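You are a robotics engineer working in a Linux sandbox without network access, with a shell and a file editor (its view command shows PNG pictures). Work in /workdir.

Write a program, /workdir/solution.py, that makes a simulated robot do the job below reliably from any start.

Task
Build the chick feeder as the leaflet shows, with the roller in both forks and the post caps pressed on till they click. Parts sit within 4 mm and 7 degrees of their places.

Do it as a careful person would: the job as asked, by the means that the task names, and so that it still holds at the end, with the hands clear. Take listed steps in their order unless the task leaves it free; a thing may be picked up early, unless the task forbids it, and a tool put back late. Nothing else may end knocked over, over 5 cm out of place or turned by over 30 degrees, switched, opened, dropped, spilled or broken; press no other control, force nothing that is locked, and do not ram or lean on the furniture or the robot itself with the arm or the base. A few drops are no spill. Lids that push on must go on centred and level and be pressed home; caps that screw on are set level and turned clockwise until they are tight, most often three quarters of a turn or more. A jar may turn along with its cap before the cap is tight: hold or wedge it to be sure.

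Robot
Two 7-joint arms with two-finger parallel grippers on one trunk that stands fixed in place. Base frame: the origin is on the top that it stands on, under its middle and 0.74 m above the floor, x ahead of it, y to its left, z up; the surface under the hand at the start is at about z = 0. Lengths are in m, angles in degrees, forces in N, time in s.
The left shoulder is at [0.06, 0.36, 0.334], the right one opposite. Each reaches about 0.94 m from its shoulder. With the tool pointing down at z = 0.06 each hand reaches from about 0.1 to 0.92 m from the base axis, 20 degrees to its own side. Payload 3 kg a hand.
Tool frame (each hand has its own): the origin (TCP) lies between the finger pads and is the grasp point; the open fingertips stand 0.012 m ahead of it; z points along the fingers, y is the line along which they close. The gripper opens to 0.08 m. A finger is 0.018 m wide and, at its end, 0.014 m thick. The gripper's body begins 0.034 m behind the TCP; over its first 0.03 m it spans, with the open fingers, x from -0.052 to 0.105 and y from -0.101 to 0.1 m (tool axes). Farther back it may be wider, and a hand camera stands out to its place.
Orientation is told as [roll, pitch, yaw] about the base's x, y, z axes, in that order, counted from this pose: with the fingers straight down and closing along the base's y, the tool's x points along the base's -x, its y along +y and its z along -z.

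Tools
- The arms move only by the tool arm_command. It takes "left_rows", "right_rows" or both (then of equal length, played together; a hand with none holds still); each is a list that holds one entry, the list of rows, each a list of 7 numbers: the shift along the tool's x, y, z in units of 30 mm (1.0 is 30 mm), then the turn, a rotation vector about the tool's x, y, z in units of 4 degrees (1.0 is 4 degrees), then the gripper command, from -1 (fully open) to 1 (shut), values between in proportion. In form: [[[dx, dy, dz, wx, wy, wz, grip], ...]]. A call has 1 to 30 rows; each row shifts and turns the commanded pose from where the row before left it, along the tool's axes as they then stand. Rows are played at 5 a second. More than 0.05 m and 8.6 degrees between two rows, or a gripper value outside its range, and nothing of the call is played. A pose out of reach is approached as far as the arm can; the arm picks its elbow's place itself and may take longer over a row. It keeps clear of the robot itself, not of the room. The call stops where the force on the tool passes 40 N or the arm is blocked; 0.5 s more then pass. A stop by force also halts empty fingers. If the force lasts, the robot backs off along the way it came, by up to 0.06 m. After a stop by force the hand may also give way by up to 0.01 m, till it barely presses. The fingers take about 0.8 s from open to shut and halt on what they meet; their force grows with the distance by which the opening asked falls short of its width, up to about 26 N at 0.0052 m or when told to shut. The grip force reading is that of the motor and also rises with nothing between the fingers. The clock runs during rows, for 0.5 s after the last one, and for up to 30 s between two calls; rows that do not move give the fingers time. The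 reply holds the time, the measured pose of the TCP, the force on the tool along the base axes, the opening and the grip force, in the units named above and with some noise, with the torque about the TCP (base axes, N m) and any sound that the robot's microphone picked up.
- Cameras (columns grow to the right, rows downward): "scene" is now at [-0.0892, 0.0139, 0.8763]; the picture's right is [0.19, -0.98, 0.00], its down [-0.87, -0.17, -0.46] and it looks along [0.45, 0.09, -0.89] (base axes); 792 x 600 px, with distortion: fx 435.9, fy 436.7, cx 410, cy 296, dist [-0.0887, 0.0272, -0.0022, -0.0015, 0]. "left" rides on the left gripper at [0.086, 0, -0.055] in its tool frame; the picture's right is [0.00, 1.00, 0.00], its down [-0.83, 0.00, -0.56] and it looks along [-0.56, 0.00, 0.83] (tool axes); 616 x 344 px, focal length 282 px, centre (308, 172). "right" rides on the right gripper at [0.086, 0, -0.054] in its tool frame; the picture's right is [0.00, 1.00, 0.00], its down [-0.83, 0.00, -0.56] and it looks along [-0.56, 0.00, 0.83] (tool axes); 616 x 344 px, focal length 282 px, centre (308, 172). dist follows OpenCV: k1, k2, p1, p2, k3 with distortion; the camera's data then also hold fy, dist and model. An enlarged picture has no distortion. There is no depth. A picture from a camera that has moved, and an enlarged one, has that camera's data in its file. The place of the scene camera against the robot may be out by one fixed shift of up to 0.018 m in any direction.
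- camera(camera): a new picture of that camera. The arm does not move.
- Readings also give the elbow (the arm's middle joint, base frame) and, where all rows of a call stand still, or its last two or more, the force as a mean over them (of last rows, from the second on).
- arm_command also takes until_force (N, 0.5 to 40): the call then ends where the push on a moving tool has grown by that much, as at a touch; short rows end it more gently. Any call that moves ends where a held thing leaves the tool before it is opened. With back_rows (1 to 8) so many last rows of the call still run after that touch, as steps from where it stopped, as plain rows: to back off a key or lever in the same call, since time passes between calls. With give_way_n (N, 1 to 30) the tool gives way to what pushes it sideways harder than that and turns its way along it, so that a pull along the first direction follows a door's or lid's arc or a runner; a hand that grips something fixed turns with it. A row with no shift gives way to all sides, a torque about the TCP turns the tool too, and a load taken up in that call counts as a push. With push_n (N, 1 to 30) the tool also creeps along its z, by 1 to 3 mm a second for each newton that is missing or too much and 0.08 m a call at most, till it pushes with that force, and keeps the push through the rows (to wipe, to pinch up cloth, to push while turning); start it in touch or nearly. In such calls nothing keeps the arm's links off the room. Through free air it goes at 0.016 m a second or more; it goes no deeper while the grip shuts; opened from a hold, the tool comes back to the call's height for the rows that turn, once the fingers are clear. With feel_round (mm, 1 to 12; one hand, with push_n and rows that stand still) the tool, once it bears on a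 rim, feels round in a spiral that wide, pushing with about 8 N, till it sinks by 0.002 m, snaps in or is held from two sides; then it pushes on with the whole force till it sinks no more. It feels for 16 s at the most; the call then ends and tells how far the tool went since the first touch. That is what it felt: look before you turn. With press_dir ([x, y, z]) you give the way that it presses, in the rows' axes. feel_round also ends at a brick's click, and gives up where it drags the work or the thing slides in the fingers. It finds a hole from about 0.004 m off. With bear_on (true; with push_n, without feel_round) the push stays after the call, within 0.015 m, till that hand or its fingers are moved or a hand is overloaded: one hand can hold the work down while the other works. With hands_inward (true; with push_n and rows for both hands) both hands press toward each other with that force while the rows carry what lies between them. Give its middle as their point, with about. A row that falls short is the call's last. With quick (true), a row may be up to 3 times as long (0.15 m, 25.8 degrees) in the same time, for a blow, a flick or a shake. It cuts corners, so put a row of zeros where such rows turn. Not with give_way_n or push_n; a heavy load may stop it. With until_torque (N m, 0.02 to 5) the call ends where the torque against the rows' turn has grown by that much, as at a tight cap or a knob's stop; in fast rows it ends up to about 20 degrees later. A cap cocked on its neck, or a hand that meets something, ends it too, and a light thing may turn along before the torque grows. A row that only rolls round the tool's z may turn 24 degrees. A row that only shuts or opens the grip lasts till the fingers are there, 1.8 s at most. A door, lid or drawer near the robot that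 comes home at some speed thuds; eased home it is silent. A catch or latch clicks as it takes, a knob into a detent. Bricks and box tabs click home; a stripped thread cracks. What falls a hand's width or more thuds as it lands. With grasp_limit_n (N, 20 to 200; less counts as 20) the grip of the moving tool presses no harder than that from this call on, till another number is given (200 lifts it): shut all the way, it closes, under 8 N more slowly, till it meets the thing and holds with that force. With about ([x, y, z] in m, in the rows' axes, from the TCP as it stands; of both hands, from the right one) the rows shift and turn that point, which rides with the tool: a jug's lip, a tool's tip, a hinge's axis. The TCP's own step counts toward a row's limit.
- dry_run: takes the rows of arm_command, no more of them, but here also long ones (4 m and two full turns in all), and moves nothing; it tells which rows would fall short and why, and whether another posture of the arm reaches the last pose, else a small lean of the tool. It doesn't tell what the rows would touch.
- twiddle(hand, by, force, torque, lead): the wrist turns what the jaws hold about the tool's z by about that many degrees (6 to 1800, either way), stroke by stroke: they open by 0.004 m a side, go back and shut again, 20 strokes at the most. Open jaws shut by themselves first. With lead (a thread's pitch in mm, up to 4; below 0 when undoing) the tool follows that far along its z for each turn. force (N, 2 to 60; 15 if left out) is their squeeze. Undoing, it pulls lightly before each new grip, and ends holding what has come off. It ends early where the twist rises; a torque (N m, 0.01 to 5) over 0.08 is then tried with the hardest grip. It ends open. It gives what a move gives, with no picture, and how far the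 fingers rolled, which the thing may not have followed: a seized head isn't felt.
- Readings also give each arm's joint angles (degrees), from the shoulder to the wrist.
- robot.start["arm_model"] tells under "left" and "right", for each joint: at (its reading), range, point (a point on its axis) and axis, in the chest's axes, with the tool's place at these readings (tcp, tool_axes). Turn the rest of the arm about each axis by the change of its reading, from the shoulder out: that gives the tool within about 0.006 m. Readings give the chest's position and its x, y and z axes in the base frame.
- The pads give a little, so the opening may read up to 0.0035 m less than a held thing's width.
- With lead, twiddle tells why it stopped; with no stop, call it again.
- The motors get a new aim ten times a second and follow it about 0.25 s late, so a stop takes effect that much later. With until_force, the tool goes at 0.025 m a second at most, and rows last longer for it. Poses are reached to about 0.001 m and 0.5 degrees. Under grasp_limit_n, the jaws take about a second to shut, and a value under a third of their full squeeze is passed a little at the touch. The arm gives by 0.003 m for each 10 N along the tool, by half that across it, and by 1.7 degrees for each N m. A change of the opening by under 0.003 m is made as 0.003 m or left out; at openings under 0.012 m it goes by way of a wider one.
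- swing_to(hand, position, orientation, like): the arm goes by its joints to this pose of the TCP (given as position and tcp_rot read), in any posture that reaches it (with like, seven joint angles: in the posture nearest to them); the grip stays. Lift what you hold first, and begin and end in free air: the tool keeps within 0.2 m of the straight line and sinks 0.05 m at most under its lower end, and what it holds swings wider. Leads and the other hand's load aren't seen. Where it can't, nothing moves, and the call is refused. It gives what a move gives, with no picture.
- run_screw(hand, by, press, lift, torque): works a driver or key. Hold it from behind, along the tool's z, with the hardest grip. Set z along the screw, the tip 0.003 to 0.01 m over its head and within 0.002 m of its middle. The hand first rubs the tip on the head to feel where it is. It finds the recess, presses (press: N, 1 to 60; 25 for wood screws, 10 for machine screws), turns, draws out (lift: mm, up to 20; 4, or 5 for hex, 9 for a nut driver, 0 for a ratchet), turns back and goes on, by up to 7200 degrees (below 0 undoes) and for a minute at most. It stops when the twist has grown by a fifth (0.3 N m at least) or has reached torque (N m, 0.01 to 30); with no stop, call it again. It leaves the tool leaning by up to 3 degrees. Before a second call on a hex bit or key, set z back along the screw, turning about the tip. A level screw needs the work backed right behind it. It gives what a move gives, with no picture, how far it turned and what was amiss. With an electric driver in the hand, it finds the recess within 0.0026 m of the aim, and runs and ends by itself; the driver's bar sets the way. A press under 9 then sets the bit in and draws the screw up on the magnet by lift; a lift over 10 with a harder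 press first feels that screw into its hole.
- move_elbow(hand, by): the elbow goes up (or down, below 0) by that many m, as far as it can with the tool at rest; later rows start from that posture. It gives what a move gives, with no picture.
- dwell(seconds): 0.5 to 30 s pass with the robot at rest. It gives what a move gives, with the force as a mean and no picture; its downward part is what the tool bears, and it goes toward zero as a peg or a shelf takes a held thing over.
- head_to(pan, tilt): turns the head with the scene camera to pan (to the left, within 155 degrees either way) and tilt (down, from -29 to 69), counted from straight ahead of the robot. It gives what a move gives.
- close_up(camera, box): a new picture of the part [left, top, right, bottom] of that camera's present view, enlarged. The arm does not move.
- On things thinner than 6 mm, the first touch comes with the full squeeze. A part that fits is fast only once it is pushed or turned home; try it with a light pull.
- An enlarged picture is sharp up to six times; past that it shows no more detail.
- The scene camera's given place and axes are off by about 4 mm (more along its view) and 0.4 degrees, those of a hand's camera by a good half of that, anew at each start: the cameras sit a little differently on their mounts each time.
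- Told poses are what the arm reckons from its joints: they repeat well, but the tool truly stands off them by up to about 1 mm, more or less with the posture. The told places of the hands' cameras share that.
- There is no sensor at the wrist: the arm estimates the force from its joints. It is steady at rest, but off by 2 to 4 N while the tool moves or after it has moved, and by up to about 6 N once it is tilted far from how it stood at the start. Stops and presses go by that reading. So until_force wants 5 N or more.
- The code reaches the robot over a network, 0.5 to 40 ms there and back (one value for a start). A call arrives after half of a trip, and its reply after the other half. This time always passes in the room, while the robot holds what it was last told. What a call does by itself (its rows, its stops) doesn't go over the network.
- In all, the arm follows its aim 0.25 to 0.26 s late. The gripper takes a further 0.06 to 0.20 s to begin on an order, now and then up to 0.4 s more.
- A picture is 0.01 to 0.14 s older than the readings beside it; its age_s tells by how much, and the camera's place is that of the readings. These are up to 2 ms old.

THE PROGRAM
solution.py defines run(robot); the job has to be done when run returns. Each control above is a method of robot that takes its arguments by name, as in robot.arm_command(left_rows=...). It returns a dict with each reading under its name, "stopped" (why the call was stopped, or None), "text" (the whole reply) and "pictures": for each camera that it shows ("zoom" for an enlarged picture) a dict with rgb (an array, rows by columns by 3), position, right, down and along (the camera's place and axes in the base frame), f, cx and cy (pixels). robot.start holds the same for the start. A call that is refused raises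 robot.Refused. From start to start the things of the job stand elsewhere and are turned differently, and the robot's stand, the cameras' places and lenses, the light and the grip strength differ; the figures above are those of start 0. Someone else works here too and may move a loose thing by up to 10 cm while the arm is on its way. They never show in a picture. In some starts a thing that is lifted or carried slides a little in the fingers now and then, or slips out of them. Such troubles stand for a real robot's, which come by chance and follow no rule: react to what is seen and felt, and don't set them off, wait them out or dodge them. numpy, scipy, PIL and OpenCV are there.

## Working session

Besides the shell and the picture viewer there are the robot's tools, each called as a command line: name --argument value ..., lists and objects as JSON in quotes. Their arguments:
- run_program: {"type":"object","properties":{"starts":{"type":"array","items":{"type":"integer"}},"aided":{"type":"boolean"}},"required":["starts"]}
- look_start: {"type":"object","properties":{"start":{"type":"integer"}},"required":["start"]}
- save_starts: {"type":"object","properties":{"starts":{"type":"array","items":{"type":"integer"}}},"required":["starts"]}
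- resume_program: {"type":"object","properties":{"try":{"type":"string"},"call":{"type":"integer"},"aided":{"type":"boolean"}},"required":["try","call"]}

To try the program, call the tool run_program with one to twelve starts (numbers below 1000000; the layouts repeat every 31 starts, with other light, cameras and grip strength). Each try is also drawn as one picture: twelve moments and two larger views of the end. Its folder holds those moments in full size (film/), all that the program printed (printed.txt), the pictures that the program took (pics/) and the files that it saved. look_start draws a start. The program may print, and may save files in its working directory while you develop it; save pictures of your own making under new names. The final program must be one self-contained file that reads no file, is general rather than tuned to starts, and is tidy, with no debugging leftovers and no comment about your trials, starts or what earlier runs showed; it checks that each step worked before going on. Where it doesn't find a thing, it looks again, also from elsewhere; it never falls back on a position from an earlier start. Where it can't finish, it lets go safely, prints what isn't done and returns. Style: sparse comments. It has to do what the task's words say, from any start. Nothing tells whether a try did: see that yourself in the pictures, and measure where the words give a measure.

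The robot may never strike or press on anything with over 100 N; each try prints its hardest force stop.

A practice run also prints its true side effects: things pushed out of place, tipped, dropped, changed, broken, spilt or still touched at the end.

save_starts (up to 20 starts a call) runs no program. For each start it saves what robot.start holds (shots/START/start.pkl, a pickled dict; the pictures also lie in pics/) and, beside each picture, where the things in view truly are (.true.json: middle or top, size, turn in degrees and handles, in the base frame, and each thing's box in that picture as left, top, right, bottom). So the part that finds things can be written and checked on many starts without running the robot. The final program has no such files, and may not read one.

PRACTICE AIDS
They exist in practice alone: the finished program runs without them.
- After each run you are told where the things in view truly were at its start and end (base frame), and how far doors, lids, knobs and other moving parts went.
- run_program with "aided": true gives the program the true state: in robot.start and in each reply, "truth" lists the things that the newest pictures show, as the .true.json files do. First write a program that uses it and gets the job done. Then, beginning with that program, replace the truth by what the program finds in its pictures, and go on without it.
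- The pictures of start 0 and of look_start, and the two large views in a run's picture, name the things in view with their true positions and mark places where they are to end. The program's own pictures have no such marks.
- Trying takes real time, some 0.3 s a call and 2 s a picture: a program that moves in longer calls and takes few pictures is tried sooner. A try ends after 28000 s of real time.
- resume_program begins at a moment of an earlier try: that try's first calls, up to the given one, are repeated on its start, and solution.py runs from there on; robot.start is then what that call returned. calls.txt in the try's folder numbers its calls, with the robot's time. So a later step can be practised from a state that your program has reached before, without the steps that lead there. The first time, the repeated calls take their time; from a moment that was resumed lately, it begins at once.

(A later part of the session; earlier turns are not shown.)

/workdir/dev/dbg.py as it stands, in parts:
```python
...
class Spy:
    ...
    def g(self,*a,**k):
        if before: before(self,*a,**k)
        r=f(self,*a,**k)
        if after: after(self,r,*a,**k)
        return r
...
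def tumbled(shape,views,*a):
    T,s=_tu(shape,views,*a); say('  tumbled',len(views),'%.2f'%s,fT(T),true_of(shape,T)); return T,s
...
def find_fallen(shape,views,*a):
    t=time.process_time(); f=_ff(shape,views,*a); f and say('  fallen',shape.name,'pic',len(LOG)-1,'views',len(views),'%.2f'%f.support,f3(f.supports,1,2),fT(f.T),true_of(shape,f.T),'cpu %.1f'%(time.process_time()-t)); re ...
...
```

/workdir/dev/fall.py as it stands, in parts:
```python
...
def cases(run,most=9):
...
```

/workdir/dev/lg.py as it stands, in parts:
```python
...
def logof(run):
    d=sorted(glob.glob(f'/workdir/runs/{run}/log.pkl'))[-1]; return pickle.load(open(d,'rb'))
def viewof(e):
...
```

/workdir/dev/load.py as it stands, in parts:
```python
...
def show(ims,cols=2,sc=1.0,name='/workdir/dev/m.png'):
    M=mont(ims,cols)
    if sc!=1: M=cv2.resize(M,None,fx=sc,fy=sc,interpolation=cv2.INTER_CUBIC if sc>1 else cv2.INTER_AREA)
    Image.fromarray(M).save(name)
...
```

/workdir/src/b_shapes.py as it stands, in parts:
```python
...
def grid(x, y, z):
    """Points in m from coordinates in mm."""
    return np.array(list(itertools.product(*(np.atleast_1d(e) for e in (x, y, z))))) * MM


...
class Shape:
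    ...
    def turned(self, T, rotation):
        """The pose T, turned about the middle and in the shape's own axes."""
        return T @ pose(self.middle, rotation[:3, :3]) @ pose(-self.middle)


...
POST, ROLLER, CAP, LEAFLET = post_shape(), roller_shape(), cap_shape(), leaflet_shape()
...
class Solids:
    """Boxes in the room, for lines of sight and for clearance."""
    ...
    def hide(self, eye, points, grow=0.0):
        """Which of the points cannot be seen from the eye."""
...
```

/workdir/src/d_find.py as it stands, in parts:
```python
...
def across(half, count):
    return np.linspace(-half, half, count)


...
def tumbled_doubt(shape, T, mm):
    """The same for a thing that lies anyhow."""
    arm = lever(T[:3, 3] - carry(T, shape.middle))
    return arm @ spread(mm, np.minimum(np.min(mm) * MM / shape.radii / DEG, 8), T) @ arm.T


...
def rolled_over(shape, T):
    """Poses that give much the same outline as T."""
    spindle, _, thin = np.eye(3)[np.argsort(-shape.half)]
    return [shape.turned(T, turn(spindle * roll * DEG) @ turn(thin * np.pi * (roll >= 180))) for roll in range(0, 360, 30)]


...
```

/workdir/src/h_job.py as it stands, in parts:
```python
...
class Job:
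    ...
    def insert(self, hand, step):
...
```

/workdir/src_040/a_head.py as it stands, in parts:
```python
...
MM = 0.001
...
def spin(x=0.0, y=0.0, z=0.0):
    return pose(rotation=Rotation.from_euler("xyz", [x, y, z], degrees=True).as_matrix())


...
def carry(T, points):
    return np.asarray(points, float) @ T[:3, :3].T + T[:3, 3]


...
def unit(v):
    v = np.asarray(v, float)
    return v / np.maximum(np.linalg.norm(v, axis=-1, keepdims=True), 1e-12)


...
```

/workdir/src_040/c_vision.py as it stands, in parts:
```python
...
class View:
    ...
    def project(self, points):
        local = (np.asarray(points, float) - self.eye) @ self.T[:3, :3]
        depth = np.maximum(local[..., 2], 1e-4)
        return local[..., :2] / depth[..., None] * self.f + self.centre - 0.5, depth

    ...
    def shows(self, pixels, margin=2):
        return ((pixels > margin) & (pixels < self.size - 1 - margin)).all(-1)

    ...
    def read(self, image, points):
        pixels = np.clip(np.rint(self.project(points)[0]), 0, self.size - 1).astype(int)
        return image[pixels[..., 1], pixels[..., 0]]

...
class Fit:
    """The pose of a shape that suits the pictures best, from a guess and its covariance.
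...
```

```bash
cd /workdir && cat src/d_find.py
```

```text
# ---------------------------------------------------------------- finding things by colour

def across(half, count):
    return np.linspace(-half, half, count)


def tinted(hue_from, hue_to, least, most):
    """A test for a range of hues and saturations."""
    def test(rgb):
        hue, saturation, value = cv2.split(cv2.cvtColor(rgb, cv2.COLOR_RGB2HSV))
        return ((hue - hue_from) % 360 <= hue_to - hue_from) & (saturation >= least) & (saturation <= most) & (value > 12)
    return test


def green_wire(rgb):
    green = 1 - (rgb[..., ::2].max(2) + 2) / (rgb[..., 1] + 2)
    wire = green > np.clip(0.2 + cv2.morphologyEx(green, cv2.MORPH_OPEN, np.ones((13, 13))), 0.06, 0.42)
    return cv2.dilate(cv2.erode(np.uint8(wire), np.ones((3, 3))), np.ones((5, 5)))


class Looks:
    """A thing's tint, points of it that show the tint, and its usual pose but for a turn and a level shift."""

    def __init__(self, tint, core, rest):
        self.tint, self.rest = tint, rest
        self.core = core[np.argsort(np.linalg.norm(core - np.median(core, axis=0), axis=1))]


TABLE_TINT = tinted(140, 205, 0.18, 0.9)
FIXTURE_TINT = tinted(15, 60, 0.4, 1)
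LYING_POST_TINT = tinted(15, 31, 0.4, 1)  # its upper side mirrors the light
BEYOND_WOOD_TINT = tinted(43, 64, 0.68, 1)  # a yellow that the wood does not reach in the shade
RACK_DEPTH = Shape("racks", [box(2000, 2000, (0, 19))])
LOOKS = {
    BASE: Looks(tinted(28, 66, 0.12, 1), np.vstack([grid(across(160, 9), (-50, 0, 50), 0), grid((-179, 179), (-69, 0, 69), -26)]),
                shift(z=BASE_HEIGHT)),
    LEAFLET: Looks(tinted(0, 360, 0, 0.28), np.vstack([grid(0, across(203, 15), 6), grid(0, (-204, 204), (40, 80, 120))]),
                   spin(y=29)),
    TROUGH: Looks(tinted(0, 360, 0, 0.2), grid(across(114, 11), (-22, 0, 22), 40), np.eye(4)),
    DIVIDER: Looks(tinted(43, 64, 0.5, 1), grid(0, across(22, 5), (17, 30, 43, 55)), shift(z=4 * MM)),
    HOOP: Looks(green_wire, np.vstack([along(a, b, 9 * MM) for a, b, _ in HOOP.rods])[2:-2], shift(z=3.7 * MM)),
    POST: Looks(tinted(15, 41, 0.72, 1), grid((-10, 10), (-10, 10), (26, 50, 75, 100, 122, 142)), shift(z=3 * MM)),
    ROLLER: Looks(tinted(38, 62, 0.14, 0.85), grid(across(124, 11), (-7, 0, 7), 3), shift(z=15 * MM)),
    CAP: Looks(tinted(-20, 19, 0.55, 1), grid(across(14, 3), across(14, 3), (3, 16)), np.eye(4)),
}


def resting_doubt(shape, T, mm):
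    """The covariance of a resting thing's pose whose place is known to that many mm. A hoop leans in its holes."""
    radius = np.hypot(*np.ptp(carry(T, shape.corners), axis=0)[:2]) / 2 / MM
    degrees = (0.3, 2.5 if shape is HOOP else 0.3, min(mm / radius / DEG, 8.0))
    return spread((mm, mm, 1.5 if shape is ROLLER else 0.5), degrees, spin(z=heading_of(T)))


def tumbled_doubt(shape, T, mm):
    """The same for a thing that lies anyhow."""
    arm = lever(T[:3, 3] - carry(T, shape.middle))
    return arm @ spread(mm, np.minimum(np.min(mm) * MM / shape.radii / DEG, 8), T) @ arm.T


def halo(shape):
    """Pairs of points round a resting shape, of which one at least lies outside its outline in any picture."""
    if shape is LEAFLET:
        return np.vstack([grid(-12, across(200, 7), 0), grid((0, 25, 50), (-225, 225), 0)])[:, None]
    points = carry(LOOKS[shape].rest, np.vstack([shape.corners, LOOKS[shape].core]))
    low, high = points.min(0), points.max(0)
    ring = np.array([xy for xy in itertools.product(across(1, 5), repeat=2) if np.abs(xy).max() == 1])
    ring = (low + high)[:2] / 2 + ring * ((high - low)[:2] / 2 + np.clip(np.max(high - low) / 25, 7 * MM, 15 * MM))
    return np.array([[(x, y, z) for z in (low[2], high[2])] for x, y in ring])


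def guesses(shape, view, marks, allowed):
    """Poses at which the shape would cover its tint in the picture, the best first."""
    rest = LOOKS[shape].rest
    core, around = carry(rest, LOOKS[shape].core), halo(shape)
    size = np.linalg.norm(np.ptp(core[:, :2], axis=0))
    step = np.clip(size / 50, 2 * MM, 6 * MM)
    spots = view.at_height(np.argwhere(marks > 0)[:, ::-1], core[0, 2])
    cells = np.unique(np.rint(spots[allowed(spots)] / step) @ (1, 1j, 0))
    spots = np.column_stack([cells.real, cells.imag, np.zeros(len(cells))]) * step
    found, marks = [], cv2.GaussianBlur(marks.astype(np.float32), (0, 0), 1.0)
    for yaw in np.arange(0, 360, np.clip(3 * step / size / DEG, 3, 10)):
        T = spin(z=yaw) @ shift(*-core[0, :2])
        points = carry(T, core)
        near = spots[view.read(marks, spots[:, None] + points[::4]).mean(1) > 0.1]
        score = view.read(marks, near[:, None] + points).mean(1)
        score -= (view.read(marks, near[:, None, None] + carry(T, around)).min(2) > 0).mean(1)
        T = T @ rest
        found += [(score[i], near[i], T) for i in np.flatnonzero(score > 0.25)]
    found.sort(key=lambda entry: -entry[0])
    spots, left = np.array([spot for _, spot, _ in found]), np.ones(len(found), bool)
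    while left.any():
        score, spot, T = found[left.argmax()]
        near = left & (np.linalg.norm(spots - spot, axis=1) < max(0.022, size / 5))
        spot = np.mean([found[i][1] for i in np.flatnonzero(near) if found[i][2] is T and found[i][0] > score - 0.02], axis=0)
        left &= ~near
        if allowed(carry(shift(*spot) @ T, shape.corners)).mean() > 0.7:
            yield shift(*spot) @ T


def tinge(shape, T, view, marks):
    """The share of the thing that shows its tint, of what can be seen of it."""
    seen = view.read(marks, carry(T, LOOKS[shape].core))
    return (seen > 0).sum() / max((seen != 0).sum(), 0.3 * len(seen))


def find(shape, view, allowed, others=(), most=1):
    """Fits of the things of that shape that the picture shows resting as usual where allowed, the best first."""
    marks, fits = view.marks(LOOKS[shape].tint), []
    cover = list(others) + [(RACK_DEPTH, np.eye(4))] * (shape in (DIVIDER, HOOP, POST))
    doubt = 3 + np.hypot(*np.ptp(carry(LOOKS[shape].rest, shape.corners), axis=0)[:2]) / MM / 60
    for T in itertools.islice(guesses(shape, view, marks, allowed), 2 * most + 1):
        for yaw in range(0, 180, 30) if shape is POST else (0,):
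            cov = resting_doubt(shape, T, doubt) + spread((0, 0, 9 if shape is BASE else 1.4), 0)
            fit = Fit(shape, T @ spin(z=yaw), cov, [view], cover, tries=int(30 * doubt))
            fit.tinge = tinge(shape, fit.T, view, marks)
            fits.append(fit)
    found, taken = [], [(other, T) for other, T in others if other in LOOKS]
    for fit in sorted(fits, key=lambda f: -f.support * f.tinge):
        middle, body, alike = carry(fit.T, shape.middle), Solids([(shape, fit.T)]), [t for t in taken if t[0] is shape]
        twice = body.gap(Solids(alike)) < 0 or any(np.linalg.norm(carry(T, shape.middle) - middle) < 0.022 for _, T in alike)
        if fit.tinge > 0.7 and fit.support > 0.38 and not twice and body.gap(Solids(taken)) > -6 * MM:
            found.append(fit)
            taken.append((shape, fit.T))
    return found[:most]


def fresh_marks(shape, view, others):
    """The marks of a shape's tint, but 0 where a known thing could hide it or has that tint itself."""
    marks = view.marks(LOOKS[shape].tint)
    if shape is POST:
        marks = np.maximum(marks, view.marks(LYING_POST_TINT))
    if shape is DIVIDER:
        marks = np.where(view.covered(others), view.marks(BEYOND_WOOD_TINT), marks)
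    fresh = marks.astype(np.float32)
    for thing in others:
        covered = view.covered([thing])
        fresh[covered & ((marks < 0) | (marks[covered].sum() > 0))] = 0
    return cv2.GaussianBlur(fresh, (0, 0), 2 * MM * view.f / view.eye[2])


def tumbled(shape, views, places, others, hint):
    """The pose, however turned, at one of the places, in which the thing best suits the marks of its tint, and how well."""
    def votes(points):
        return np.mean([view.read(image, points) for view, image in zip(views, marks)], axis=0)

    marks, noise, count = [fresh_marks(shape, view, others) for view in views], np.random.default_rng(0), 3000
    core = np.vstack([along(a, b, 9 * MM) for a, b, _ in HOOP.rods]) if shape is HOOP else LOOKS[shape].core
    centre = np.where(np.ptp(core, axis=0) > 0, shape.middle, core[0])
    core = (2 * core - core.min(0) - core.max(0)) / np.maximum(np.ptp(core, axis=0), MM)
    points = np.vstack([core * (shape.half - 3 * MM), core[np.abs(core).max(1) > 0.99] * (shape.half + 5 * MM)])
    weights = np.where(np.arange(len(points)) < len(core), 1, -0.5) / len(core)
    turns = Rotation.from_quat(noise.normal(size=(count, 4))).as_matrix()
    middles = np.resize(places[np.argsort(-votes(places))[:150]], (count, 3))
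    middles -= (turns @ points[noise.integers(len(core), size=count), :, None])[..., 0]
    middles[0], turns[0] = carry(hint, centre), hint[:3, :3]
    for stride in np.geomspace(0.02, 0.001, 16):
        placed = middles[:, None] + points @ turns.transpose(0, 2, 1)
        scores = votes(placed) @ weights + 10 * np.minimum(placed[:, :len(core), 2].min(1), 0)
        best = np.resize(np.argsort(-scores)[:100], count)
        change = noise.normal(size=(count, 6)) * np.linspace(0, stride, count)[:, None]
        middles, turns = middles[best] + change[:, :3], turns[best] @ turn(change[:, 3:] / shape.radii)
    if shape is TROUGH and turns[0, 2, 2] < 0:
        turns[0] = turns[0] * (1, -1, -1)
    return pose(middles[0], turns[0]) @ shift(*-centre), votes(middles[0] + points[:len(core)] @ turns[0].T).mean()


def rolled_over(shape, T):
    """Poses that give much the same outline as T."""
    spindle, _, thin = np.eye(3)[np.argsort(-shape.half)]
    return [shape.turned(T, turn(spindle * roll * DEG) @ turn(thin * np.pi * (roll >= 180))) for roll in range(0, 360, 30)]


def slot_contrast(T, views, others):
    """How much the place of a post's slot differs in colour from the wood below it."""
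    contrasts = [0.0]
    for view, side in itertools.product(views, (-14, 14)):
        points = carry(T, grid(side, (-2, 0, 2), (123, 126, 129, 95, 103, 111)))
        facing = np.sign(side) * T[:3, 0] @ unit(view.eye - points[0]) > 0.25
        if facing and view.shows(view.project(points)[0]).all() and not Solids(view.blockers + others).hide(view.eye, points).any():
            slot, wood = np.median(view.read(view.rgb, points).reshape(3, 2, 3, 3), axis=(0, 2)) + 5
            contrasts.append(np.linalg.norm(slot - wood) / np.linalg.norm(wood))
    return np.mean(sorted(contrasts)[-2:])


def find_fallen(shape, views, starts, others):
    """The best fit of a thing that lies anyhow, from pictures taken on several sides, or None."""
    def best_of(poses, mm):
        fits = [Fit(shape, T, tumbled_doubt(shape, T, mm), views, others) for T in poses]
        fits = [fit for fit in fits if min(Solids([(shape, fit.T)]).gap(alike), lowest([(shape, fit.T)])) > -6 * MM]
        return max(fits, key=lambda fit: (fit.support - 0.2) * fit.extent * (4 + fit.T[2, 2]), default=None)

    alike = Solids([thing for thing in others if thing[0] is shape])
    best = best_of(starts, 4 + 4 * np.eye(3)[shape.half.argmax()])
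    if best and shape is DIVIDER:
        return best_of([shape.turned(best.T, spin(x=x)) for x in range(0, 360, 90)], 4)
    if best and shape is POST:
        T = max((shape.turned(best.T, spin(x=x, z=z)) for x in (0, 180) for z in (0, 90)),
                key=lambda T: slot_contrast(T, views, others))
        return best_of([T], 1.5) if slot_contrast(T, views, others) > 0.2 else None
    return best


def colour_balance(view, base):
    """Gains that give the base's top the hue 48 and the table the hue 168."""
    points = carry(base, grid(across(160, 21), (-52, 52), 0))
    points = points[view.shows(view.project(points)[0]) & ~Solids(view.blockers).hide(view.eye, points)]
    wood = np.median(view.read(view.rgb, points), axis=0)
    table = view.rgb[view.marks(TABLE_TINT) > 0].mean(0)
    red, blue = np.linalg.solve([wood[::2] * (0.8, 0.2), table[::2] * (-0.2, 1)], [wood[1], 0.8 * table[1]])
    return np.clip([red, 1, blue], 0.7, 1.4)


def table_top(view):
    """The least and the greatest x and y of the table."""
    painted = cv2.morphologyEx(np.uint8(view.marks(TABLE_TINT) > 0), cv2.MORPH_OPEN, np.ones((9, 9)))
    _, labels, stats, _ = cv2.connectedComponentsWithStats(painted)
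    large = 1 + np.flatnonzero(stats[1:, cv2.CC_STAT_AREA] > 0.03 * stats[1:, cv2.CC_STAT_AREA].max())
    spots = view.at_height(np.argwhere(np.isin(labels, large))[::7, ::-1], 0.0)[:, :2]
    return spots.min(0), spots.max(0)


def fixtures(view, things, allowed):
    """Low boxes over the brown blocks on the table that are none of the known things."""
    view = copy.copy(view)
    view.blockers = view.blockers + things
    marks = view.marks(FIXTURE_TINT)
    brown = np.uint8(marks > 0) & cv2.erode(np.uint8(marks != 0), np.ones((5, 5)))
    count, labels = cv2.connectedComponents(cv2.morphologyEx(brown, cv2.MORPH_OPEN, np.ones((5, 5))))
    found = []
    for label in range(1, count):
        spots = view.at_height(np.argwhere(labels == label)[:, ::-1], 0.015)
        (x, y), (length, width), angle = cv2.minAreaRect(np.float32(spots[:, :2] / MM))
        if allowed(spots).all() and length * width > 60 and len(spots) > 60:
            found.append((Shape("fixture", [box(length / 2 + 2, width / 2 + 2, (0, 19))]), shift(x * MM, y * MM) @ spin(z=angle)))
    return found
```

```bash
cd /workdir && cat src/c_vision.py
```

```text
# ---------------------------------------------------------------- pictures and edge fitting

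GAMMA = 2.2


class View:
    """A picture without distortion, with its camera's pose and what stood in the way."""

    def __init__(self, picture, camera, mend=None, blockers=(), balance=1.0):
        self.camera, self.blockers, self.balance = camera, list(blockers), balance
        self.f, self.centre = picture["f"], np.array([picture["cx"], picture["cy"]])
        rgb = np.ascontiguousarray(picture["rgb"])
        if "dist" in picture:
            lens = np.array([[self.f, 0, self.centre[0]], [0, picture["fy"], self.centre[1]], [0, 0, 1]])
            plain = lens.copy()
            plain[1, 1] = self.f
            rgb = cv2.undistort(rgb, lens, np.asarray(picture["dist"], float), None, plain)
        self.rgb = rgb
        self.size = np.array(rgb.shape[1::-1])
        axes = np.column_stack([picture[k] for k in ("right", "down", "along")])
        self.told = pose(picture["position"], Rotation.from_matrix(axes).as_matrix())
        self.T = self.told if mend is None else self.told @ mend
        self._smooth = None

    @property
    def eye(self):
        return self.T[:3, 3]

    def project(self, points):
        local = (np.asarray(points, float) - self.eye) @ self.T[:3, :3]
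        depth = np.maximum(local[..., 2], 1e-4)
        return local[..., :2] / depth[..., None] * self.f + self.centre - 0.5, depth

    def rays(self, pixels):
        flat = (np.asarray(pixels, float) + 0.5 - self.centre) / self.f
        return np.concatenate([flat, np.ones_like(flat[..., :1])], -1) @ self.T[:3, :3].T

    def at_height(self, pixels, z):
        rays = self.rays(pixels)
        return self.eye + rays * ((z - self.eye[2]) / np.minimum(rays[..., 2:], -1e-3))

    def shows(self, pixels, margin=2):
        return ((pixels > margin) & (pixels < self.size - 1 - margin)).all(-1)

    def sharpen(self, tiles, zoom):
        """Enlarges this picture and lays enlarged pictures of its parts over it."""
        self.f, self.centre, self.size = self.f * zoom, self.centre * zoom, (self.size * zoom).astype(int)
        whole = cv2.resize(self.rgb, tuple(self.size), interpolation=cv2.INTER_CUBIC)
        self.rgb = whole.copy()
        for tile in tiles:
            corners = (tile.size - 1) * np.array([[0, 0], [1, 0], [1, 1], [0, 1]])
            there = self.project(self.eye + tile.rays(corners))[0]
            warp = cv2.getPerspectiveTransform(np.float32(corners), np.float32(there))
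            patch = cv2.warpPerspective(tile.rgb, warp, tuple(self.size))
            inside = cv2.warpPerspective(np.ones(tile.size[::-1], np.float32), warp, tuple(self.size)) > 0.999
            self.rgb[inside] = np.minimum(patch[inside] * (whole[inside].mean() / patch[inside].mean()), 255)

    def covered(self, things):
        mask = np.zeros(self.size[::-1], np.uint8)
        for shape, T in things:
            for corners in carry(T, shape.corners).reshape(-1, 8, 3):
                pixels, depth = self.project(corners)
                if depth.min() > 5 * MM:
                    cv2.fillConvexPoly(mask, cv2.convexHull(pixels.astype(np.int32)), 1)
        return mask > 0

    def marks(self, tint):
        """1 where the picture has that tint, -1 where it has not, 0 where something is in the way."""
        rgb = cv2.GaussianBlur(self.rgb.astype(np.float32), (0, 0), 0.8) * np.float32(self.balance)
        marks = 2 * cv2.morphologyEx(np.uint8(tint(rgb)), cv2.MORPH_OPEN, np.ones((3, 3))).astype(np.int8) - 1
        marks[self.covered(self.blockers)] = marks[[0, -1]] = marks[:, [0, -1]] = 0
        return marks

    def read(self, image, points):
        pixels = np.clip(np.rint(self.project(points)[0]), 0, self.size - 1).astype(int)
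        return image[pixels[..., 1], pixels[..., 0]]

    def sample(self, pixels):
        """Brightness and two colour differences at a grid of pixels."""
        if self._smooth is None:
            mix = np.array([[0.3, 0.5, 0.2], [0.9, -0.9, 0.0], [0.3, 0.3, -0.6]], np.float32)
            self._smooth = cv2.GaussianBlur((self.rgb.astype(np.float32) / 255) ** GAMMA, (0, 0), 0.8) @ mix.T
        pixels = pixels.astype(np.float32)
        return cv2.remap(self._smooth, pixels[..., 0], pixels[..., 1], cv2.INTER_LINEAR,
                         borderMode=cv2.BORDER_REPLICATE)


class Edges:
    """The colour steps that pictures show across the visible edges of a shape at one pose.

    A nudge has two more numbers here: how much wider than it is the outline seems, in m and in pixels.
    """

    PEAKS = 5
    SWELL = np.array([0.15 * MM, 0.3])

    def __init__(self, shape, T, views, cov, others=()):
        own, rest = Solids([(shape, T)]), list(others)
        found = [self.gather(shape, T, view, cov, own, Solids(rest + view.blockers)) for view in views]
        counts = [len(f[0]) for f in found]
        self.view = np.repeat(np.arange(len(views)), counts)
        self.slope, self.steps, self.strength, self.grain, self.weight, self.line, self.points = (
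            np.concatenate(column) for column in zip(*found))

    def gather(self, shape, T, view, cov, own, rest):
        points, tangent = carry(T, shape.spots), shape.tangent @ T[:3, :3].T
        normal = unit(np.cross(tangent, points - view.eye))
        points = points + normal * shape.radius[:, None]
        normal = unit(np.cross(tangent, points - view.eye))
        sight = unit(points - view.eye)
        pixels, depth = view.project(points)
        length = np.linalg.norm(np.cross(tangent, sight), axis=1)
        keep = view.shows(pixels) & (length > 0.15)
        index = np.flatnonzero(keep)
        probe = points[index] + (normal * np.sign(shape.radius)[:, None] - 2 * sight)[index] * (
            0.42 * np.abs(shape.radius[index, None]))
        index = index[~own.hide(view.eye, probe, -0.15 * MM) & ~rest.hide(view.eye, points[index] - sight[index] * MM)]
        if not len(index):
            empty = np.zeros((0, self.PEAKS))
            return np.zeros((0, 8)), empty, empty, empty[:, 0], empty[:, 0], np.zeros(0, int), np.zeros((0, 3))
        points, tangent, normal, pixels = points[index], tangent[index], normal[index], pixels[index]

        lengthwise = (view.project(points + tangent * 1e-4)[0] - pixels) / 1e-4
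        across = unit(lengthwise)[:, ::-1] * (1, -1)
        scale = (((view.project(points + normal * 1e-4)[0] - pixels) / 1e-4) * across).sum(1)
        across, scale = across * np.sign(scale)[:, None], np.abs(scale)
        slope = np.hstack([normal, np.cross(points - T[:3, 3], normal)])
        reach = np.clip((3 * np.sqrt(((slope @ cov) * slope).sum(1)) + 0.7 * MM) * scale, 4, 120)
        covered = [own.hide(view.eye, view.eye + 3 * (points + side * MM * normal - view.eye)) for side in (-0.5, 0.5)]
        outward = np.where(shape.radius[index], np.sign(shape.radius[index]), 1.0 * covered[0] - covered[1])
        slope = np.column_stack([slope, outward, outward / scale])
        ticks = np.arange(-int(reach.max()) - 2, int(reach.max()) + 3)

        line = pixels[:, None] + ticks[None, :, None] * across[:, None]
        stride = lengthwise * np.minimum(shape.run[index], 12 / np.linalg.norm(lengthwise, axis=1))[:, None]
        profile = np.mean([view.sample(line + k * stride[:, None]) for k in (-0.4, -0.2, 0, 0.2, 0.4)], axis=0)
        change = np.linalg.norm(profile[:, 2:] - profile[:, :-2], axis=2) / 2
        light = GAMMA * (cv2.blur(profile[:, 1:-1, 0], (9, 1)) ** (1 / GAMMA) + 0.1) ** GAMMA
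        left, middle, right = change[:, :-2], change[:, 1:-1], change[:, 2:]
        contrast = (middle / light[:, 1:-1]) ** 2
        peak = (middle > left) & (middle >= right) & (np.abs(ticks[2:-2]) <= reach[:, None]) & view.shows(line[:, 2:-2], 1)
        strength = np.where(peak, contrast / (contrast + 0.035 ** 2), 0)
        place = ticks[2:-2] + np.clip(0.5 * (left - right) / np.minimum(left - 2 * middle + right, -1e-6), -0.5, 0.5)
        best = np.argsort(-strength, axis=1)[:, :self.PEAKS]
        steps = np.take_along_axis(place, best, 1) / scale[:, None]
        grain = np.hypot(0.12 * MM, 0.4 / scale)
        seen = shape.run[index] * length[index]
        weight = seen / np.sqrt(np.bincount(shape.line[index], seen)[shape.line[index]] * 10 * MM)
        return slope, steps, np.take_along_axis(strength, best, 1), grain, weight, shape.line[index], points

    def match(self, deltas, blur):
        """For each nudge and edge spot: the step that suits best, and how well."""
        miss = self.steps[None] - (deltas @ self.slope.T)[..., None]
        width = np.hypot(blur, 1.5 * self.grain)[None, :, None]
        fit = self.strength[None] * np.exp(-0.5 * (miss / width).astype(np.float32) ** 2)
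        best = fit.argmax(2)[..., None]
        return np.take_along_axis(miss, best, 2)[..., 0], np.take_along_axis(fit, best, 2)[..., 0]

    def solve(self, starts, blurs, mean, information):
        deltas, mean = np.pad(starts, ((0, 0), (0, 8 - starts.shape[1]))), np.pad(mean, (0, 2))
        information = block_diag(information, *self.SWELL ** -2)
        outer = (self.slope[:, :, None] * self.slope[:, None]).reshape(-1, 64)
        for blur in blurs:
            miss, fit = self.match(deltas, blur)
            weight = fit * self.weight / (self.grain ** 2 + blur ** 2)
            known = (weight @ outer).reshape(-1, 8, 8) + information
            pull = (weight * miss) @ self.slope + (mean - deltas) @ information
            deltas = deltas + np.linalg.solve(known, pull[..., None])[..., 0]
        score = self.match(deltas, blurs[-1])[1] @ self.weight
        score -= 0.05 * (((deltas - mean) @ information) * (deltas - mean)).sum(1)
        return deltas, score, known


class Fit:
    """The pose of a shape that suits the pictures best, from a guess and its covariance.

    `support` is the share of its visible edges (`extent` in all) that the pictures confirm, `supports` the same
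    for each picture, `lengthwise` for the edges that tell where it lies along its own x.
    """

    def __init__(self, shape, guess, cov, views, others=(), tries=120):
        self.T, self.cov, self.support, self.lengthwise, self.extent = guess, cov, 0.0, 0.0, 0.0
        self.supports = np.zeros(len(views))
        information = np.linalg.inv(cov)
        noise = np.random.default_rng(0).standard_normal((tries, 6))
        noise[0] = 0
        for share, count in ((1.0, tries), (0.3, tries // 3), (0.05, 1)):
            edges = Edges(shape, self.T, views, cov * share ** 2, others)
            if len(edges.weight) < 4:
                return
            reach = np.sqrt(((edges.slope[:, :6] @ cov) * edges.slope[:, :6]).sum(1).mean()) * share
            starts = noise[:max(count, 1)] @ np.linalg.cholesky(cov).T * share
            mean = offset(self.T, guess)
            deltas, score, _ = edges.solve(starts, [0.5 * reach, 0.35 * reach, 0.25 * reach, 0.15 * reach], mean, information)
            deltas = deltas[np.argsort(-score)[:12]]
            deltas, score, known = edges.solve(deltas, [0.1 * reach, 0.05 * reach, 0, 0, 0], mean, information)
            best = score.argmax()
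            self.T, self.cov = nudged(self.T, deltas[best, :6]), np.linalg.inv(known[best])[:6, :6]
        confirmed = edges.match(deltas[best][None], 0.25 * MM)[1][0] * edges.weight
        self.extent = edges.weight.sum()
        self.support = confirmed.sum() / self.extent
        self.supports = np.bincount(edges.view, confirmed, len(views)) / (
            np.bincount(edges.view, edges.weight, len(views)) + 1e-9)
        telling = (edges.slope[:, :3] @ self.T[:3, 0]) ** 2
        self.lengthwise = (confirmed @ telling + 0.2) / (edges.weight @ telling + 0.4)


class Mounts:
    """How the cameras truly sit and where the base is, from every sighting of the base so far."""

    CAMERAS = ("left", "right", "scene")

    def __init__(self):
        self.sightings = []
        self.mend = {camera: np.eye(4) for camera in self.CAMERAS}
        self.base = None

    def add(self, view, fit):
        seen = view.told @ inverse(view.T) @ fit.T
        self.sightings.append((view.camera, view.told, seen, fit.cov))
        level = pose((*seen[:2, 3], BASE_HEIGHT)) @ spin(z=np.arctan2(seen[1, 0], seen[0, 0]) / DEG)
        priors = [spread(1.8, 0.25), spread(1.8, 0.25), spread(12, 0.7), spread((100, 100, 0.5), (0.03, 0.03, 10))]
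        known, pull = np.zeros((24, 24)), np.zeros(24)
        for i, prior in enumerate(priors):
            known[6 * i:6 * i + 6, 6 * i:6 * i + 6] = np.linalg.inv(prior)
        for camera, told, seen, cov in self.sightings:
            arm = lever(seen[:3, 3] - told[:3, 3])
            slope = np.zeros((6, 24))
            i = 6 * self.CAMERAS.index(camera)
            slope[:, i:i + 6] = -arm @ np.kron(np.eye(2), told[:3, :3])
            slope[:, 18:] = np.eye(6)
            weight = np.linalg.inv(4 * cov + arm @ spread(0.4, 0.06) @ arm.T)
            known += slope.T @ weight @ slope
            pull += slope.T @ weight @ offset(level, seen)
        solution = np.linalg.solve(known, pull).reshape(4, 6)
        self.mend = {camera: nudged(np.eye(4), delta) for camera, delta in zip(self.CAMERAS, solution)}
        self.base = nudged(level, solution[3])
```

```bash
cd /workdir/dev && cat > /tmp/t.py <<'E'
import sys; sys.path.insert(0,'/workdir/dev')
from off import *
ims=[]
for run,pics in (('043_start114',(143,144,145,146)),('043_start120',(117,118,119,120))):
    L=logof(run)
    T=[T for n,T,b,h in L[pics[-1]]['parts'] if n=='cap']
    tr=[x for x in L[pics[0]]['truth'] if x['name']=='post cap']
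    print(tr)
    for p in pics:
        v=viewof(L[p]); c=T[-1][:3,3]+(0,0,.009)
        px,d=v.project(c[None]); r=int(0.04*v.f/d[0]); x,y=px[0].astype(int)
        im=cv2.copyMakeBorder(v.rgb,200,200,200,200,0)[y-r+200:y+r+200,x-r+200:x+r+200]
        ims.append(cv2.resize(im,(180,180),interpolation=cv2.INTER_CUBIC))
    p=pics[-1]; v=viewof(L[2]) 
show(ims,4,1.0)
E
python3 /tmp/t.py
```

```text
[{'name': 'post cap', 'centre': [0.357, -0.426, 0.009], 'size': [0.034, 0.034, 0.018], 'yaw': -149.0, 'tilt': 0, 'foot_top_z': [0.0, 0.018]}, {'name': 'post cap', 'centre': [0.179, 0.016, 0.009], 'size': [0.034, 0.034, 0.018], 'yaw': 28.0, 'tilt': 180, 'foot_top_z': [0.0, 0.018]}]
[{'name': 'post cap', 'centre': [0.297, -0.272, 0.009], 'size': [0.034, 0.034, 0.018], 'yaw': -64.0, 'tilt': 180, 'foot_top_z': [0.0, 0.018]}, {'name': 'post cap', 'centre': [0.52, -0.31, 0.009], 'size': [0.034, 0.034, 0.018], 'yaw': -42.0, 'tilt': 0, 'foot_top_z': [0.0, 0.018]}]
```

View /workdir/dev/m.png

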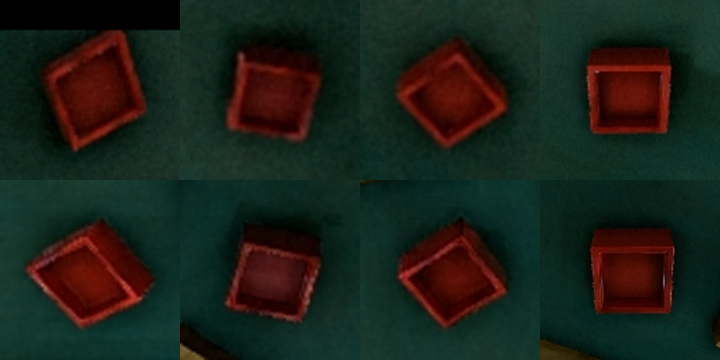

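```bash
cd /workdir && cat dev/fall.py; cat dev/t52.py; grep -h "fallen cap" runs/0{35,36,37,39,41,42,43}*/log.txt 2>/dev/null | cut -c1-200; grep "fallen cap" runs/03[5-9]*/log.txt runs/04*/log.txt | sed 's/views.*err/err/' | cut -c1-120
```

```text
from off import *
NAMES={'trough':'feed trough','hoop':'wire hoop','divider':'trough divider','post':'forked post','roller':'guard roller','cap':'post cap'}
def pT(s):
    a=[float(x) for x in re.findall(r'-?\d+\.\d+',s)]; return shift(*np.array(a[:3])/1000)@spin(*a[3:6])
def cases(run,most=9):
    d=sorted(glob.glob(f'/workdir/runs/{run}/log.pkl'))[-1][:-7]; L=logof(run); out=[]; txt=open(d+'log.txt').read().split('\n'); fresh=False
    for i,l in enumerate(txt):
        if 'Dropped' in l or 'Moved' in l: fresh=True
        m=re.match(r'  RETRIEVE (\w+) pic (\d+) (\[.*\]) ',l)
        if not m or not fresh or len(out)>=most: continue
        fresh=False; sh=SH[m[1]]; k=int(m[2]); j=job_at(run,k,L)
        v=viewof(L[k-7]); v.sharpen([viewof(e) for e in L[k-6:k]],2.5); j.anchor(v); v.blockers+=[t for t in j.room.fixed if t[0] is LEAFLET]
        views=[v]
        while k<len(L) and L[k]['tag'].startswith('retrieve') and L[k]['cam']!='scene' and len(views)<4: views.append(viewof(L[k])); k+=1
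        tr=[x for e in L[int(m[2])-7:k] for x in e['truth'] or [] if x['name']==NAMES[m[1]]]; last=pT(m[3])
        known=[carry(T,s.middle) for s,T in j.room.things() if s is sh]
        tr=[x for x in tr if all(np.linalg.norm(x['centre']-c)>0.01 for c in known)]
        places=grid(np.arange(0,900,10),np.arange(-900,900,10),np.arange(10,130,10)); places=places[j.room.on_table(places)]
        out.append(dict(run=run,shape=sh,views=views,others=j.room.things(),last=last,truth=tr[-1] if tr else None,places=places,job=j))
    return out
def err(c,T):
    x=c['truth']; return 'none' if x is None else 'err %s tilt %.0f/%s'%(np.round((carry(T,c['shape'].middle)-x['centre'])*1000,1),np.arccos(np.clip(T[2,2],-1,1))/DEG,x['tilt'])
def crop(v,im,p,r=0.17,size=(330,250)):
    px,d=v.project(p); h=v.f*r/d; M=np.array([[size[0]/2/h,0,0],[0,size[0]/2/h,0]]); M[:,2]=np.array(size)/2-px*size[0]/2/h
    return cv2.warpAffine(im,M,size,flags=cv2.INTER_AREA)
from fall import *
import time
for run in sys.argv[1:]:
    for c in cases(run,int(os.environ.get('MOST',9))):
        shape,views,others,j=c['shape'],c['views'],c['others'],c['job']; t=time.time()
        if os.environ.get('SH') and shape.name not in os.environ['SH']: continue
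        sc=[(c['last'],0)]
        for k in range(2,len(views)+1): sc.append(tumbled(shape,views[:k],c['places'],others,sc[-1][0]))
        sc.pop(0)
        f=find_fallen(shape,views,[c['last'],*rolled_over(shape,sc[-1][0])],others); print(run,shape.name,['%.2f %.0f'%(s,np.linalg.norm(carry(T,shape.middle)-c['truth']['centre'])*1000) for T,s in sc],'%.2f'%f.support,np.round(f.supports,2),err(c,f.T),'%.1fs'%(time.time()-t))
        if os.environ.get('NOPLAN'): continue
        part=Part(shape,f.T,None); j.room.parts.append(part); step=next(s for s in j.steps if s.shape is shape and not s.part); t=time.time()
        for h in j.rig.hands: h.T,h.q=h.park; h.part=None
        def show_(pl): return '%s %.1f %s'%(pl.hand.name,pl.cost,fmt(pl.grasp.T@POINTING_DOWN))
        pl=j.planner.plan(part,j.seats(step),step.hover) or j.planner.relay(part,j.seats(step),step.hover)
        print('    ',pl and show_(pl),pl and pl.then and show_(pl.then),'%.1fs'%(time.time()-t))
  fallen cap pic 139 views 4 0.43 [0.32 0.36 0.18 0.68] [337.2 -307.6 2.1][-37.4 -51.8 129.4] err[1.5 0.6 -2.5] tilt 0 cpu 1.5
  fallen cap pic 140 views 5 0.38 [0.27 0.61 0.19 0.34 0.47] [326.5 -318.1 -0.4][-39.7 56.6 -46.2] err[-0.4 -2.3 -5.6] tilt 0 cpu 2.3
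  fallen cap pic 141 views 6 0.65 [0.38 0.73 0.62 0.92 0.62 0.61] [334.5 -314.8 0.7][-0.6 -0.1 86.3] err[-0.6 1.2 0.7] tilt 0 cpu 2.6
  fallen cap pic 157 views 4 0.40 [0.18 0.65 0.23 0.43] [339.0 -304.2 3.5][-32.6 -64.2 123.4] err[3.7 3.4 -2.2] tilt 0 cpu 1.6
  fallen cap pic 158 views 5 0.67 [0.48 0.76 0.62 0.89 0.62] [334.4 -314.9 0.8][-0.1 -0.4 86.2] err[-0.7 1.1 0.8] tilt 0 cpu 2.1
  fallen cap pic 184 views 4 0.71 [0.59 0.78 0.60 0.88] [334.2 -315.1 1.1][0.4 0.1 86.2] err[-0.7 0.9 1.1] tilt 0 cpu 2.1
  fallen cap pic 128 views 4 0.72 [0.71 0.68 0.80 0.71] [223.6 -8.9 0.6][-0.8 0.8 26.0] err[-0.4 -0.7 0.6] tilt 0 cpu 1.5
  fallen cap pic 145 views 4 0.73 [0.70 0.68 0.82 0.73] [223.5 -8.7 1.0][-0.4 0.5 26.0] err[-0.4 -0.6 1.0] tilt 0 cpu 2.0
  fallen cap pic 159 views 4 0.72 [0.70 0.68 0.77 0.75] [223.4 -8.8 0.9][-1.0 -0.5 -64.3] err[-0.5 -0.7 0.9] tilt 0 cpu 1.9
  fallen cap pic 165 views 4 0.68 [0.63 0.80 0.58 0.68] [514.2 -406.9 16.5][90.5 0.6 157.6] err[0.7 -0.5 -0.5] tilt 90 cpu 2.2
  fallen cap pic 217 views 4 0.75 [0.66 0.78 0.74 0.82] [310.9 -446.3 0.4][0.3 -1.8 -106.9] err[-0.0 -1.1 0.4] tilt 0 cpu 1.3
  fallen cap pic 228 views 4 0.73 [0.75 0.66 0.71 0.79] [310.9 -445.9 0.6][-0.6 -1.0 -106.6] err[0.0 -0.8 0.6] tilt 0 cpu 1.3
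  fallen cap pic 239 views 4 0.76 [0.73 0.79 0.74 0.79] [311.1 -445.9 0.6][-0.1 -0.5 -106.9] err[0.1 -0.9 0.6] tilt 0 cpu 1.3
  fallen cap pic 183 views 4 0.74 [0.69 0.78 0.78 0.72] [213.1 -26.5 16.6][90.8 0.2 64.5] err[0.2 0.7 -0.5] tilt 90 cpu 1.3
  fallen cap pic 147 views 4 0.75 [0.72 0.80 0.79 0.73] [122.1 -194.4 0.6][-0.1 -1.0 13.1] err[-0.0 0.6 0.6] tilt 0 cpu 1.2
  fallen cap pic 164 views 4 0.73 [0.72 0.63 0.80 0.76] [122.1 -194.4 0.2][0.3 -1.3 13.2] err[-0.1 0.5 0.2] tilt 0 cpu 1.4
  fallen cap pic 178 views 4 0.71 [0.63 0.76 0.70 0.75] [122.1 -194.0 0.0][0.5 -0.5 13.3] err[0.0 0.9 0.0] tilt 0 cpu 1.3
  fallen cap pic 245 views 4 0.64 [0.42 0.69 0.71 0.74] [267.4 -92.8 0.4][-0.0 -0.4 -62.5] err[0.3 0.3 0.4] tilt 0 cpu 1.3
  fallen cap pic 262 views 4 0.64 [0.48 0.68 0.75 0.65] [267.6 -93.0 0.4][-0.6 0.6 117.8] err[0.4 0.1 0.4] tilt 0 cpu 1.3
  fallen cap pic 276 views 4 0.61 [0.44 0.65 0.70 0.65] [267.2 -92.9 0.6][0.2 -0.3 -152.9] err[0.2 0.1 0.6] tilt 0 cpu 1.3
  fallen cap pic 159 views 4 0.76 [0.78 0.00 0.70 0.89] [140.3 251.4 14.3][30.2 87.0 -3.1] err[0.9 0.4 -2.3] tilt 90 cpu 1.0
  fallen cap pic 145 views 4 0.64 [0.71 0.53 0.67 0.63] [178.8 15.8 0.5][-0.5 0.5 -151.9] err[-0.2 -0.3 0.5] tilt 180 cpu 1.2
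  fallen cap pic 130 views 4 0.70 [0.71 0.79 0.58 0.73] [235.7 30.0 0.3][0.8 0.5 -81.3] err[0.6 -0.1 0.3] tilt 0 cpu 1.2
  fallen cap pic 143 views 4 0.68 [0.79 0.58 0.57 0.83] [259.0 -105.3 32.4][-90.5 -0.6 -16.4] err[-0.5 -0.7 -0.7] tilt 90 cpu 1.4
  fallen cap pic 154 views 4 0.61 [0.59 0.59 0.57 0.68] [327.9 -66.1 38.6][-0.4 -0.5 68.8] err[-1.2 -0.2 0.6] tilt 0 cpu 1.2
  fallen cap pic 119 views 4 0.69 [0.78 0.70 0.56 0.71] [297.6 -272.7 0.6][-2.1 -0.4 26.0] err[0.5 -0.4 0.6] tilt 180 cpu 1.2
runs/038_start100/log.txt:  fallen cap pic 160 err[-0.1 -0.2 0.4] tilt 0 cpu 2.0
runs/038_start109/log.txt:  fallen cap pic 37 err[-0.3 -1.1 1.7] tilt 0 cpu 1.7
runs/038_start109/log.txt:  fallen cap pic 165 err[-0.0 -0.0 1.4] tilt 0 cpu 1.8
runs/038_start109/log.txt:  fallen cap pic 175 err[0.6 0.1 1.3] tilt 0 cpu 2.8
runs/038_start109/log.txt:  fallen cap pic 185 err[-0.7 0.4 1.6] tilt 0 cpu 2.7
runs/038_start109/log.txt:  fallen cap pic 195 err[-0.8 -0.1 2.0] tilt 0 cpu 1.7
runs/038_start109/log.txt:  fallen cap pic 205 err[-0.1 0.1 1.3] tilt 0 cpu 2.0
runs/038_start109/log.txt:  fallen cap pic 215 err[0.8 0.0 0.7] tilt 0 cpu 2.2
runs/038_start109/log.txt:  fallen cap pic 225 err[1.0 0.1 0.8] tilt 0 cpu 2.4
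runs/038_start109/log.txt:  fallen cap pic 235 err[0.5 -0.3 0.1] tilt 0 cpu 3.0
runs/038_start109/log.txt:  fallen cap pic 245 err[0.7 -0.3 1.1] tilt 0 cpu 2.4
runs/038_start109/log.txt:  fallen cap pic 255 err[0.3 0.2 1.0] tilt 0 cpu 1.9
runs/038_start109/log.txt:  fallen cap pic 265 err[-0.5 0.3 1.4] tilt 0 cpu 2.0
runs/039_start104/log.txt:  fallen cap pic 139 err[1.5 0.6 -2.5] tilt 0 cpu 1.5
runs/039_start104/log.txt:  fallen cap pic 140 err[-0.4 -2.3 -5.6] tilt 0 cpu 2.3
runs/039_start104/log.txt:  fallen cap pic 141 err[-0.6 1.2 0.7] tilt 0 cpu 2.6
runs/039_start104/log.txt:  fallen cap pic 157 err[3.7 3.4 -2.2] tilt 0 cpu 1.6
runs/039_start104/log.txt:  fallen cap pic 158 err[-0.7 1.1 0.8] tilt 0 cpu 2.1
runs/039_start104/log.txt:  fallen cap pic 184 err[-0.7 0.9 1.1] tilt 0 cpu 2.1
runs/039_start105/log.txt:  fallen cap pic 128 err[-0.4 -0.7 0.6] tilt 0 cpu 1.5
runs/039_start105/log.txt:  fallen cap pic 145 err[-0.4 -0.6 1.0] tilt 0 cpu 2.0
runs/039_start105/log.txt:  fallen cap pic 159 err[-0.5 -0.7 0.9] tilt 0 cpu 1.9
runs/039_start108/log.txt:  fallen cap pic 165 err[0.7 -0.5 -0.5] tilt 90 cpu 2.2
runs/041_start112/log.txt:  fallen cap pic 217 err[-0.0 -1.1 0.4] tilt 0 cpu 1.3
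runs/041_start112/log.txt:  fallen cap pic 228 err[0.0 -0.8 0.6] tilt 0 cpu 1.3
runs/041_start112/log.txt:  fallen cap pic 239 err[0.1 -0.9 0.6] tilt 0 cpu 1.3
runs/041_start114/log.txt:  fallen cap pic 183 err[0.2 0.7 -0.5] tilt 90 cpu 1.3
runs/041_start116/log.txt:  fallen cap pic 147 err[-0.0 0.6 0.6] tilt 0 cpu 1.2
runs/041_start116/log.txt:  fallen cap pic 164 err[-0.1 0.5 0.2] tilt 0 cpu 1.4
runs/041_start116/log.txt:  fallen cap pic 178 err[0.0 0.9 0.0] tilt 0 cpu 1.3
runs/041_start117/log.txt:  fallen cap pic 245 err[0.3 0.3 0.4] tilt 0 cpu 1.3
runs/041_start117/log.txt:  fallen cap pic 262 err[0.4 0.1 0.4] tilt 0 cpu 1.3
runs/041_start117/log.txt:  fallen cap pic 276 err[0.2 0.1 0.6] tilt 0 cpu 1.3
runs/043_start113/log.txt:  fallen cap pic 159 err[0.9 0.4 -2.3] tilt 90 cpu 1.0
runs/043_start114/log.txt:  fallen cap pic 145 err[-0.2 -0.3 0.5] tilt 180 cpu 1.2
runs/043_start115/log.txt:  fallen cap pic 130 err[0.6 -0.1 0.3] tilt 0 cpu 1.2
runs/043_start118/log.txt:  fallen cap pic 143 err[-0.5 -0.7 -0.7] tilt 90 cpu 1.4
runs/043_start119/log.txt:  fallen cap pic 154 err[-1.2 -0.2 0.6] tilt 0 cpu 1.2
runs/043_start120/log.txt:  fallen cap pic 119 err[0.5 -0.4 0.6] tilt 180 cpu 1.2
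```

```bash
cd /workdir/dev && cat > t67.py <<'E'
from fall import *
def ring(r): return np.array([p for p in grid(across(r,5),across(r,5),-0.5) if np.abs(p[:2]).max()>r*MM*0.99])
def contrast(T,views,others,r):
    out=[]
    for view in views:
        points=carry(T,np.vstack([ring(r),ring(15.2)]))
        facing=-T[:3,2]@unit(view.eye-points[0])>0.25
        if facing and view.shows(view.project(points)[0]).all() and not Solids(view.blockers+others).hide(view.eye,points).any():
            a,b=np.median(view.read(view.rgb,points).reshape(2,-1,3),axis=1)+5
            out.append(np.linalg.norm(a-b)/np.linalg.norm(b))
    return np.round(out,2)
for run in sys.argv[1:]:
    for c in cases(run):
        shape,views,others,j=c['shape'],c['views'],c['others'],c['job']
        if shape is not CAP or len(views)<4: continue
        sc=c['last']
        for k in range(2,len(views)+1): sc=tumbled(shape,views[:k],c['places'],others,sc)[0]
        f=find_fallen(shape,views,[c['last'],*rolled_over(shape,sc)],others)
        res=[]
        for x in (0,180):
            T=shape.turned(f.T,spin(x=x)); g=Fit(shape,T,tumbled_doubt(shape,T,1.5),views,others)
            res.append('up %.1f sup %.2f ext %.0f c %s'%(T[2,2],g.support,g.extent,contrast(T,views,others,11.5)))
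        print(run,c['truth'] and c['truth']['tilt'],*res,sep=' | ')
E
python3 t67.py 038_start100 039_start104 039_start105 039_start108 041_start112 041_start114 041_start116 041_start117 043_start113 043_start114 043_start115 043_start118 043_start119 043_start120
```

```text
038_start100 | 0 | up 1.0 sup 0.75 ext 54 c [] | up -1.0 sup 0.52 ext 79 c [0.04 0.13 0.08 0.09]
039_start104 | 0 | up 1.0 sup 0.67 ext 51 c [] | up -1.0 sup 0.45 ext 76 c [0.06 0.2  0.04 0.1 ]
039_start105 | 0 | up 1.0 sup 0.73 ext 54 c [] | up -1.0 sup 0.49 ext 79 c [0.04 0.07 0.05 0.14]
039_start108 | 90 | up -0.0 sup 0.67 ext 65 c [] | up 0.0 sup 0.63 ext 65 c [0.19]
041_start112 | 0 | up 1.0 sup 0.75 ext 54 c [] | up -1.0 sup 0.52 ext 79 c [0.08 0.08 0.08 0.04]
041_start112 | 0 | up 1.0 sup 0.73 ext 53 c [] | up -1.0 sup 0.50 ext 79 c [0.06 0.1  0.02 0.1 ]
041_start112 | 0 | up 1.0 sup 0.76 ext 53 c [] | up -1.0 sup 0.52 ext 79 c [0.06 0.08 0.03 0.1 ]
041_start114 | 90 | up -0.0 sup 0.74 ext 66 c [0.37] | up 0.0 sup 0.71 ext 57 c [0.04]
041_start116 | 0 | up 1.0 sup 0.75 ext 47 c [] | up -1.0 sup 0.50 ext 70 c [0.07 0.02 0.1 ]
041_start117 | 0 | up 1.0 sup 0.64 ext 54 c [] | up -1.0 sup 0.44 ext 79 c [0.07 0.1  0.05 0.08]
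043_start113 | 90 | up 0.0 sup 0.76 ext 36 c [] | up -0.0 sup 0.62 ext 41 c [0.36]
043_start114 | 180 | up 1.0 sup 0.64 ext 52 c [] | up -1.0 sup 0.67 ext 78 c [0.41 0.44 0.38 0.42]
043_start115 | 0 | up 1.0 sup 0.70 ext 54 c [] | up -1.0 sup 0.48 ext 79 c [0.04 0.1  0.03 0.05]
043_start118 | 90 | up -0.0 sup 0.69 ext 59 c [] | up 0.0 sup 0.69 ext 52 c []
043_start119 | 0 | up 0.8 sup 0.43 ext 52 c [] | up -0.8 sup 0.34 ext 76 c [0.06 0.05 0.15 0.75]
043_start120 | 180 | up 1.0 sup 0.69 ext 54 c [] | up -1.0 sup 0.71 ext 79 c [0.42 0.52 0.56 0.45]
```

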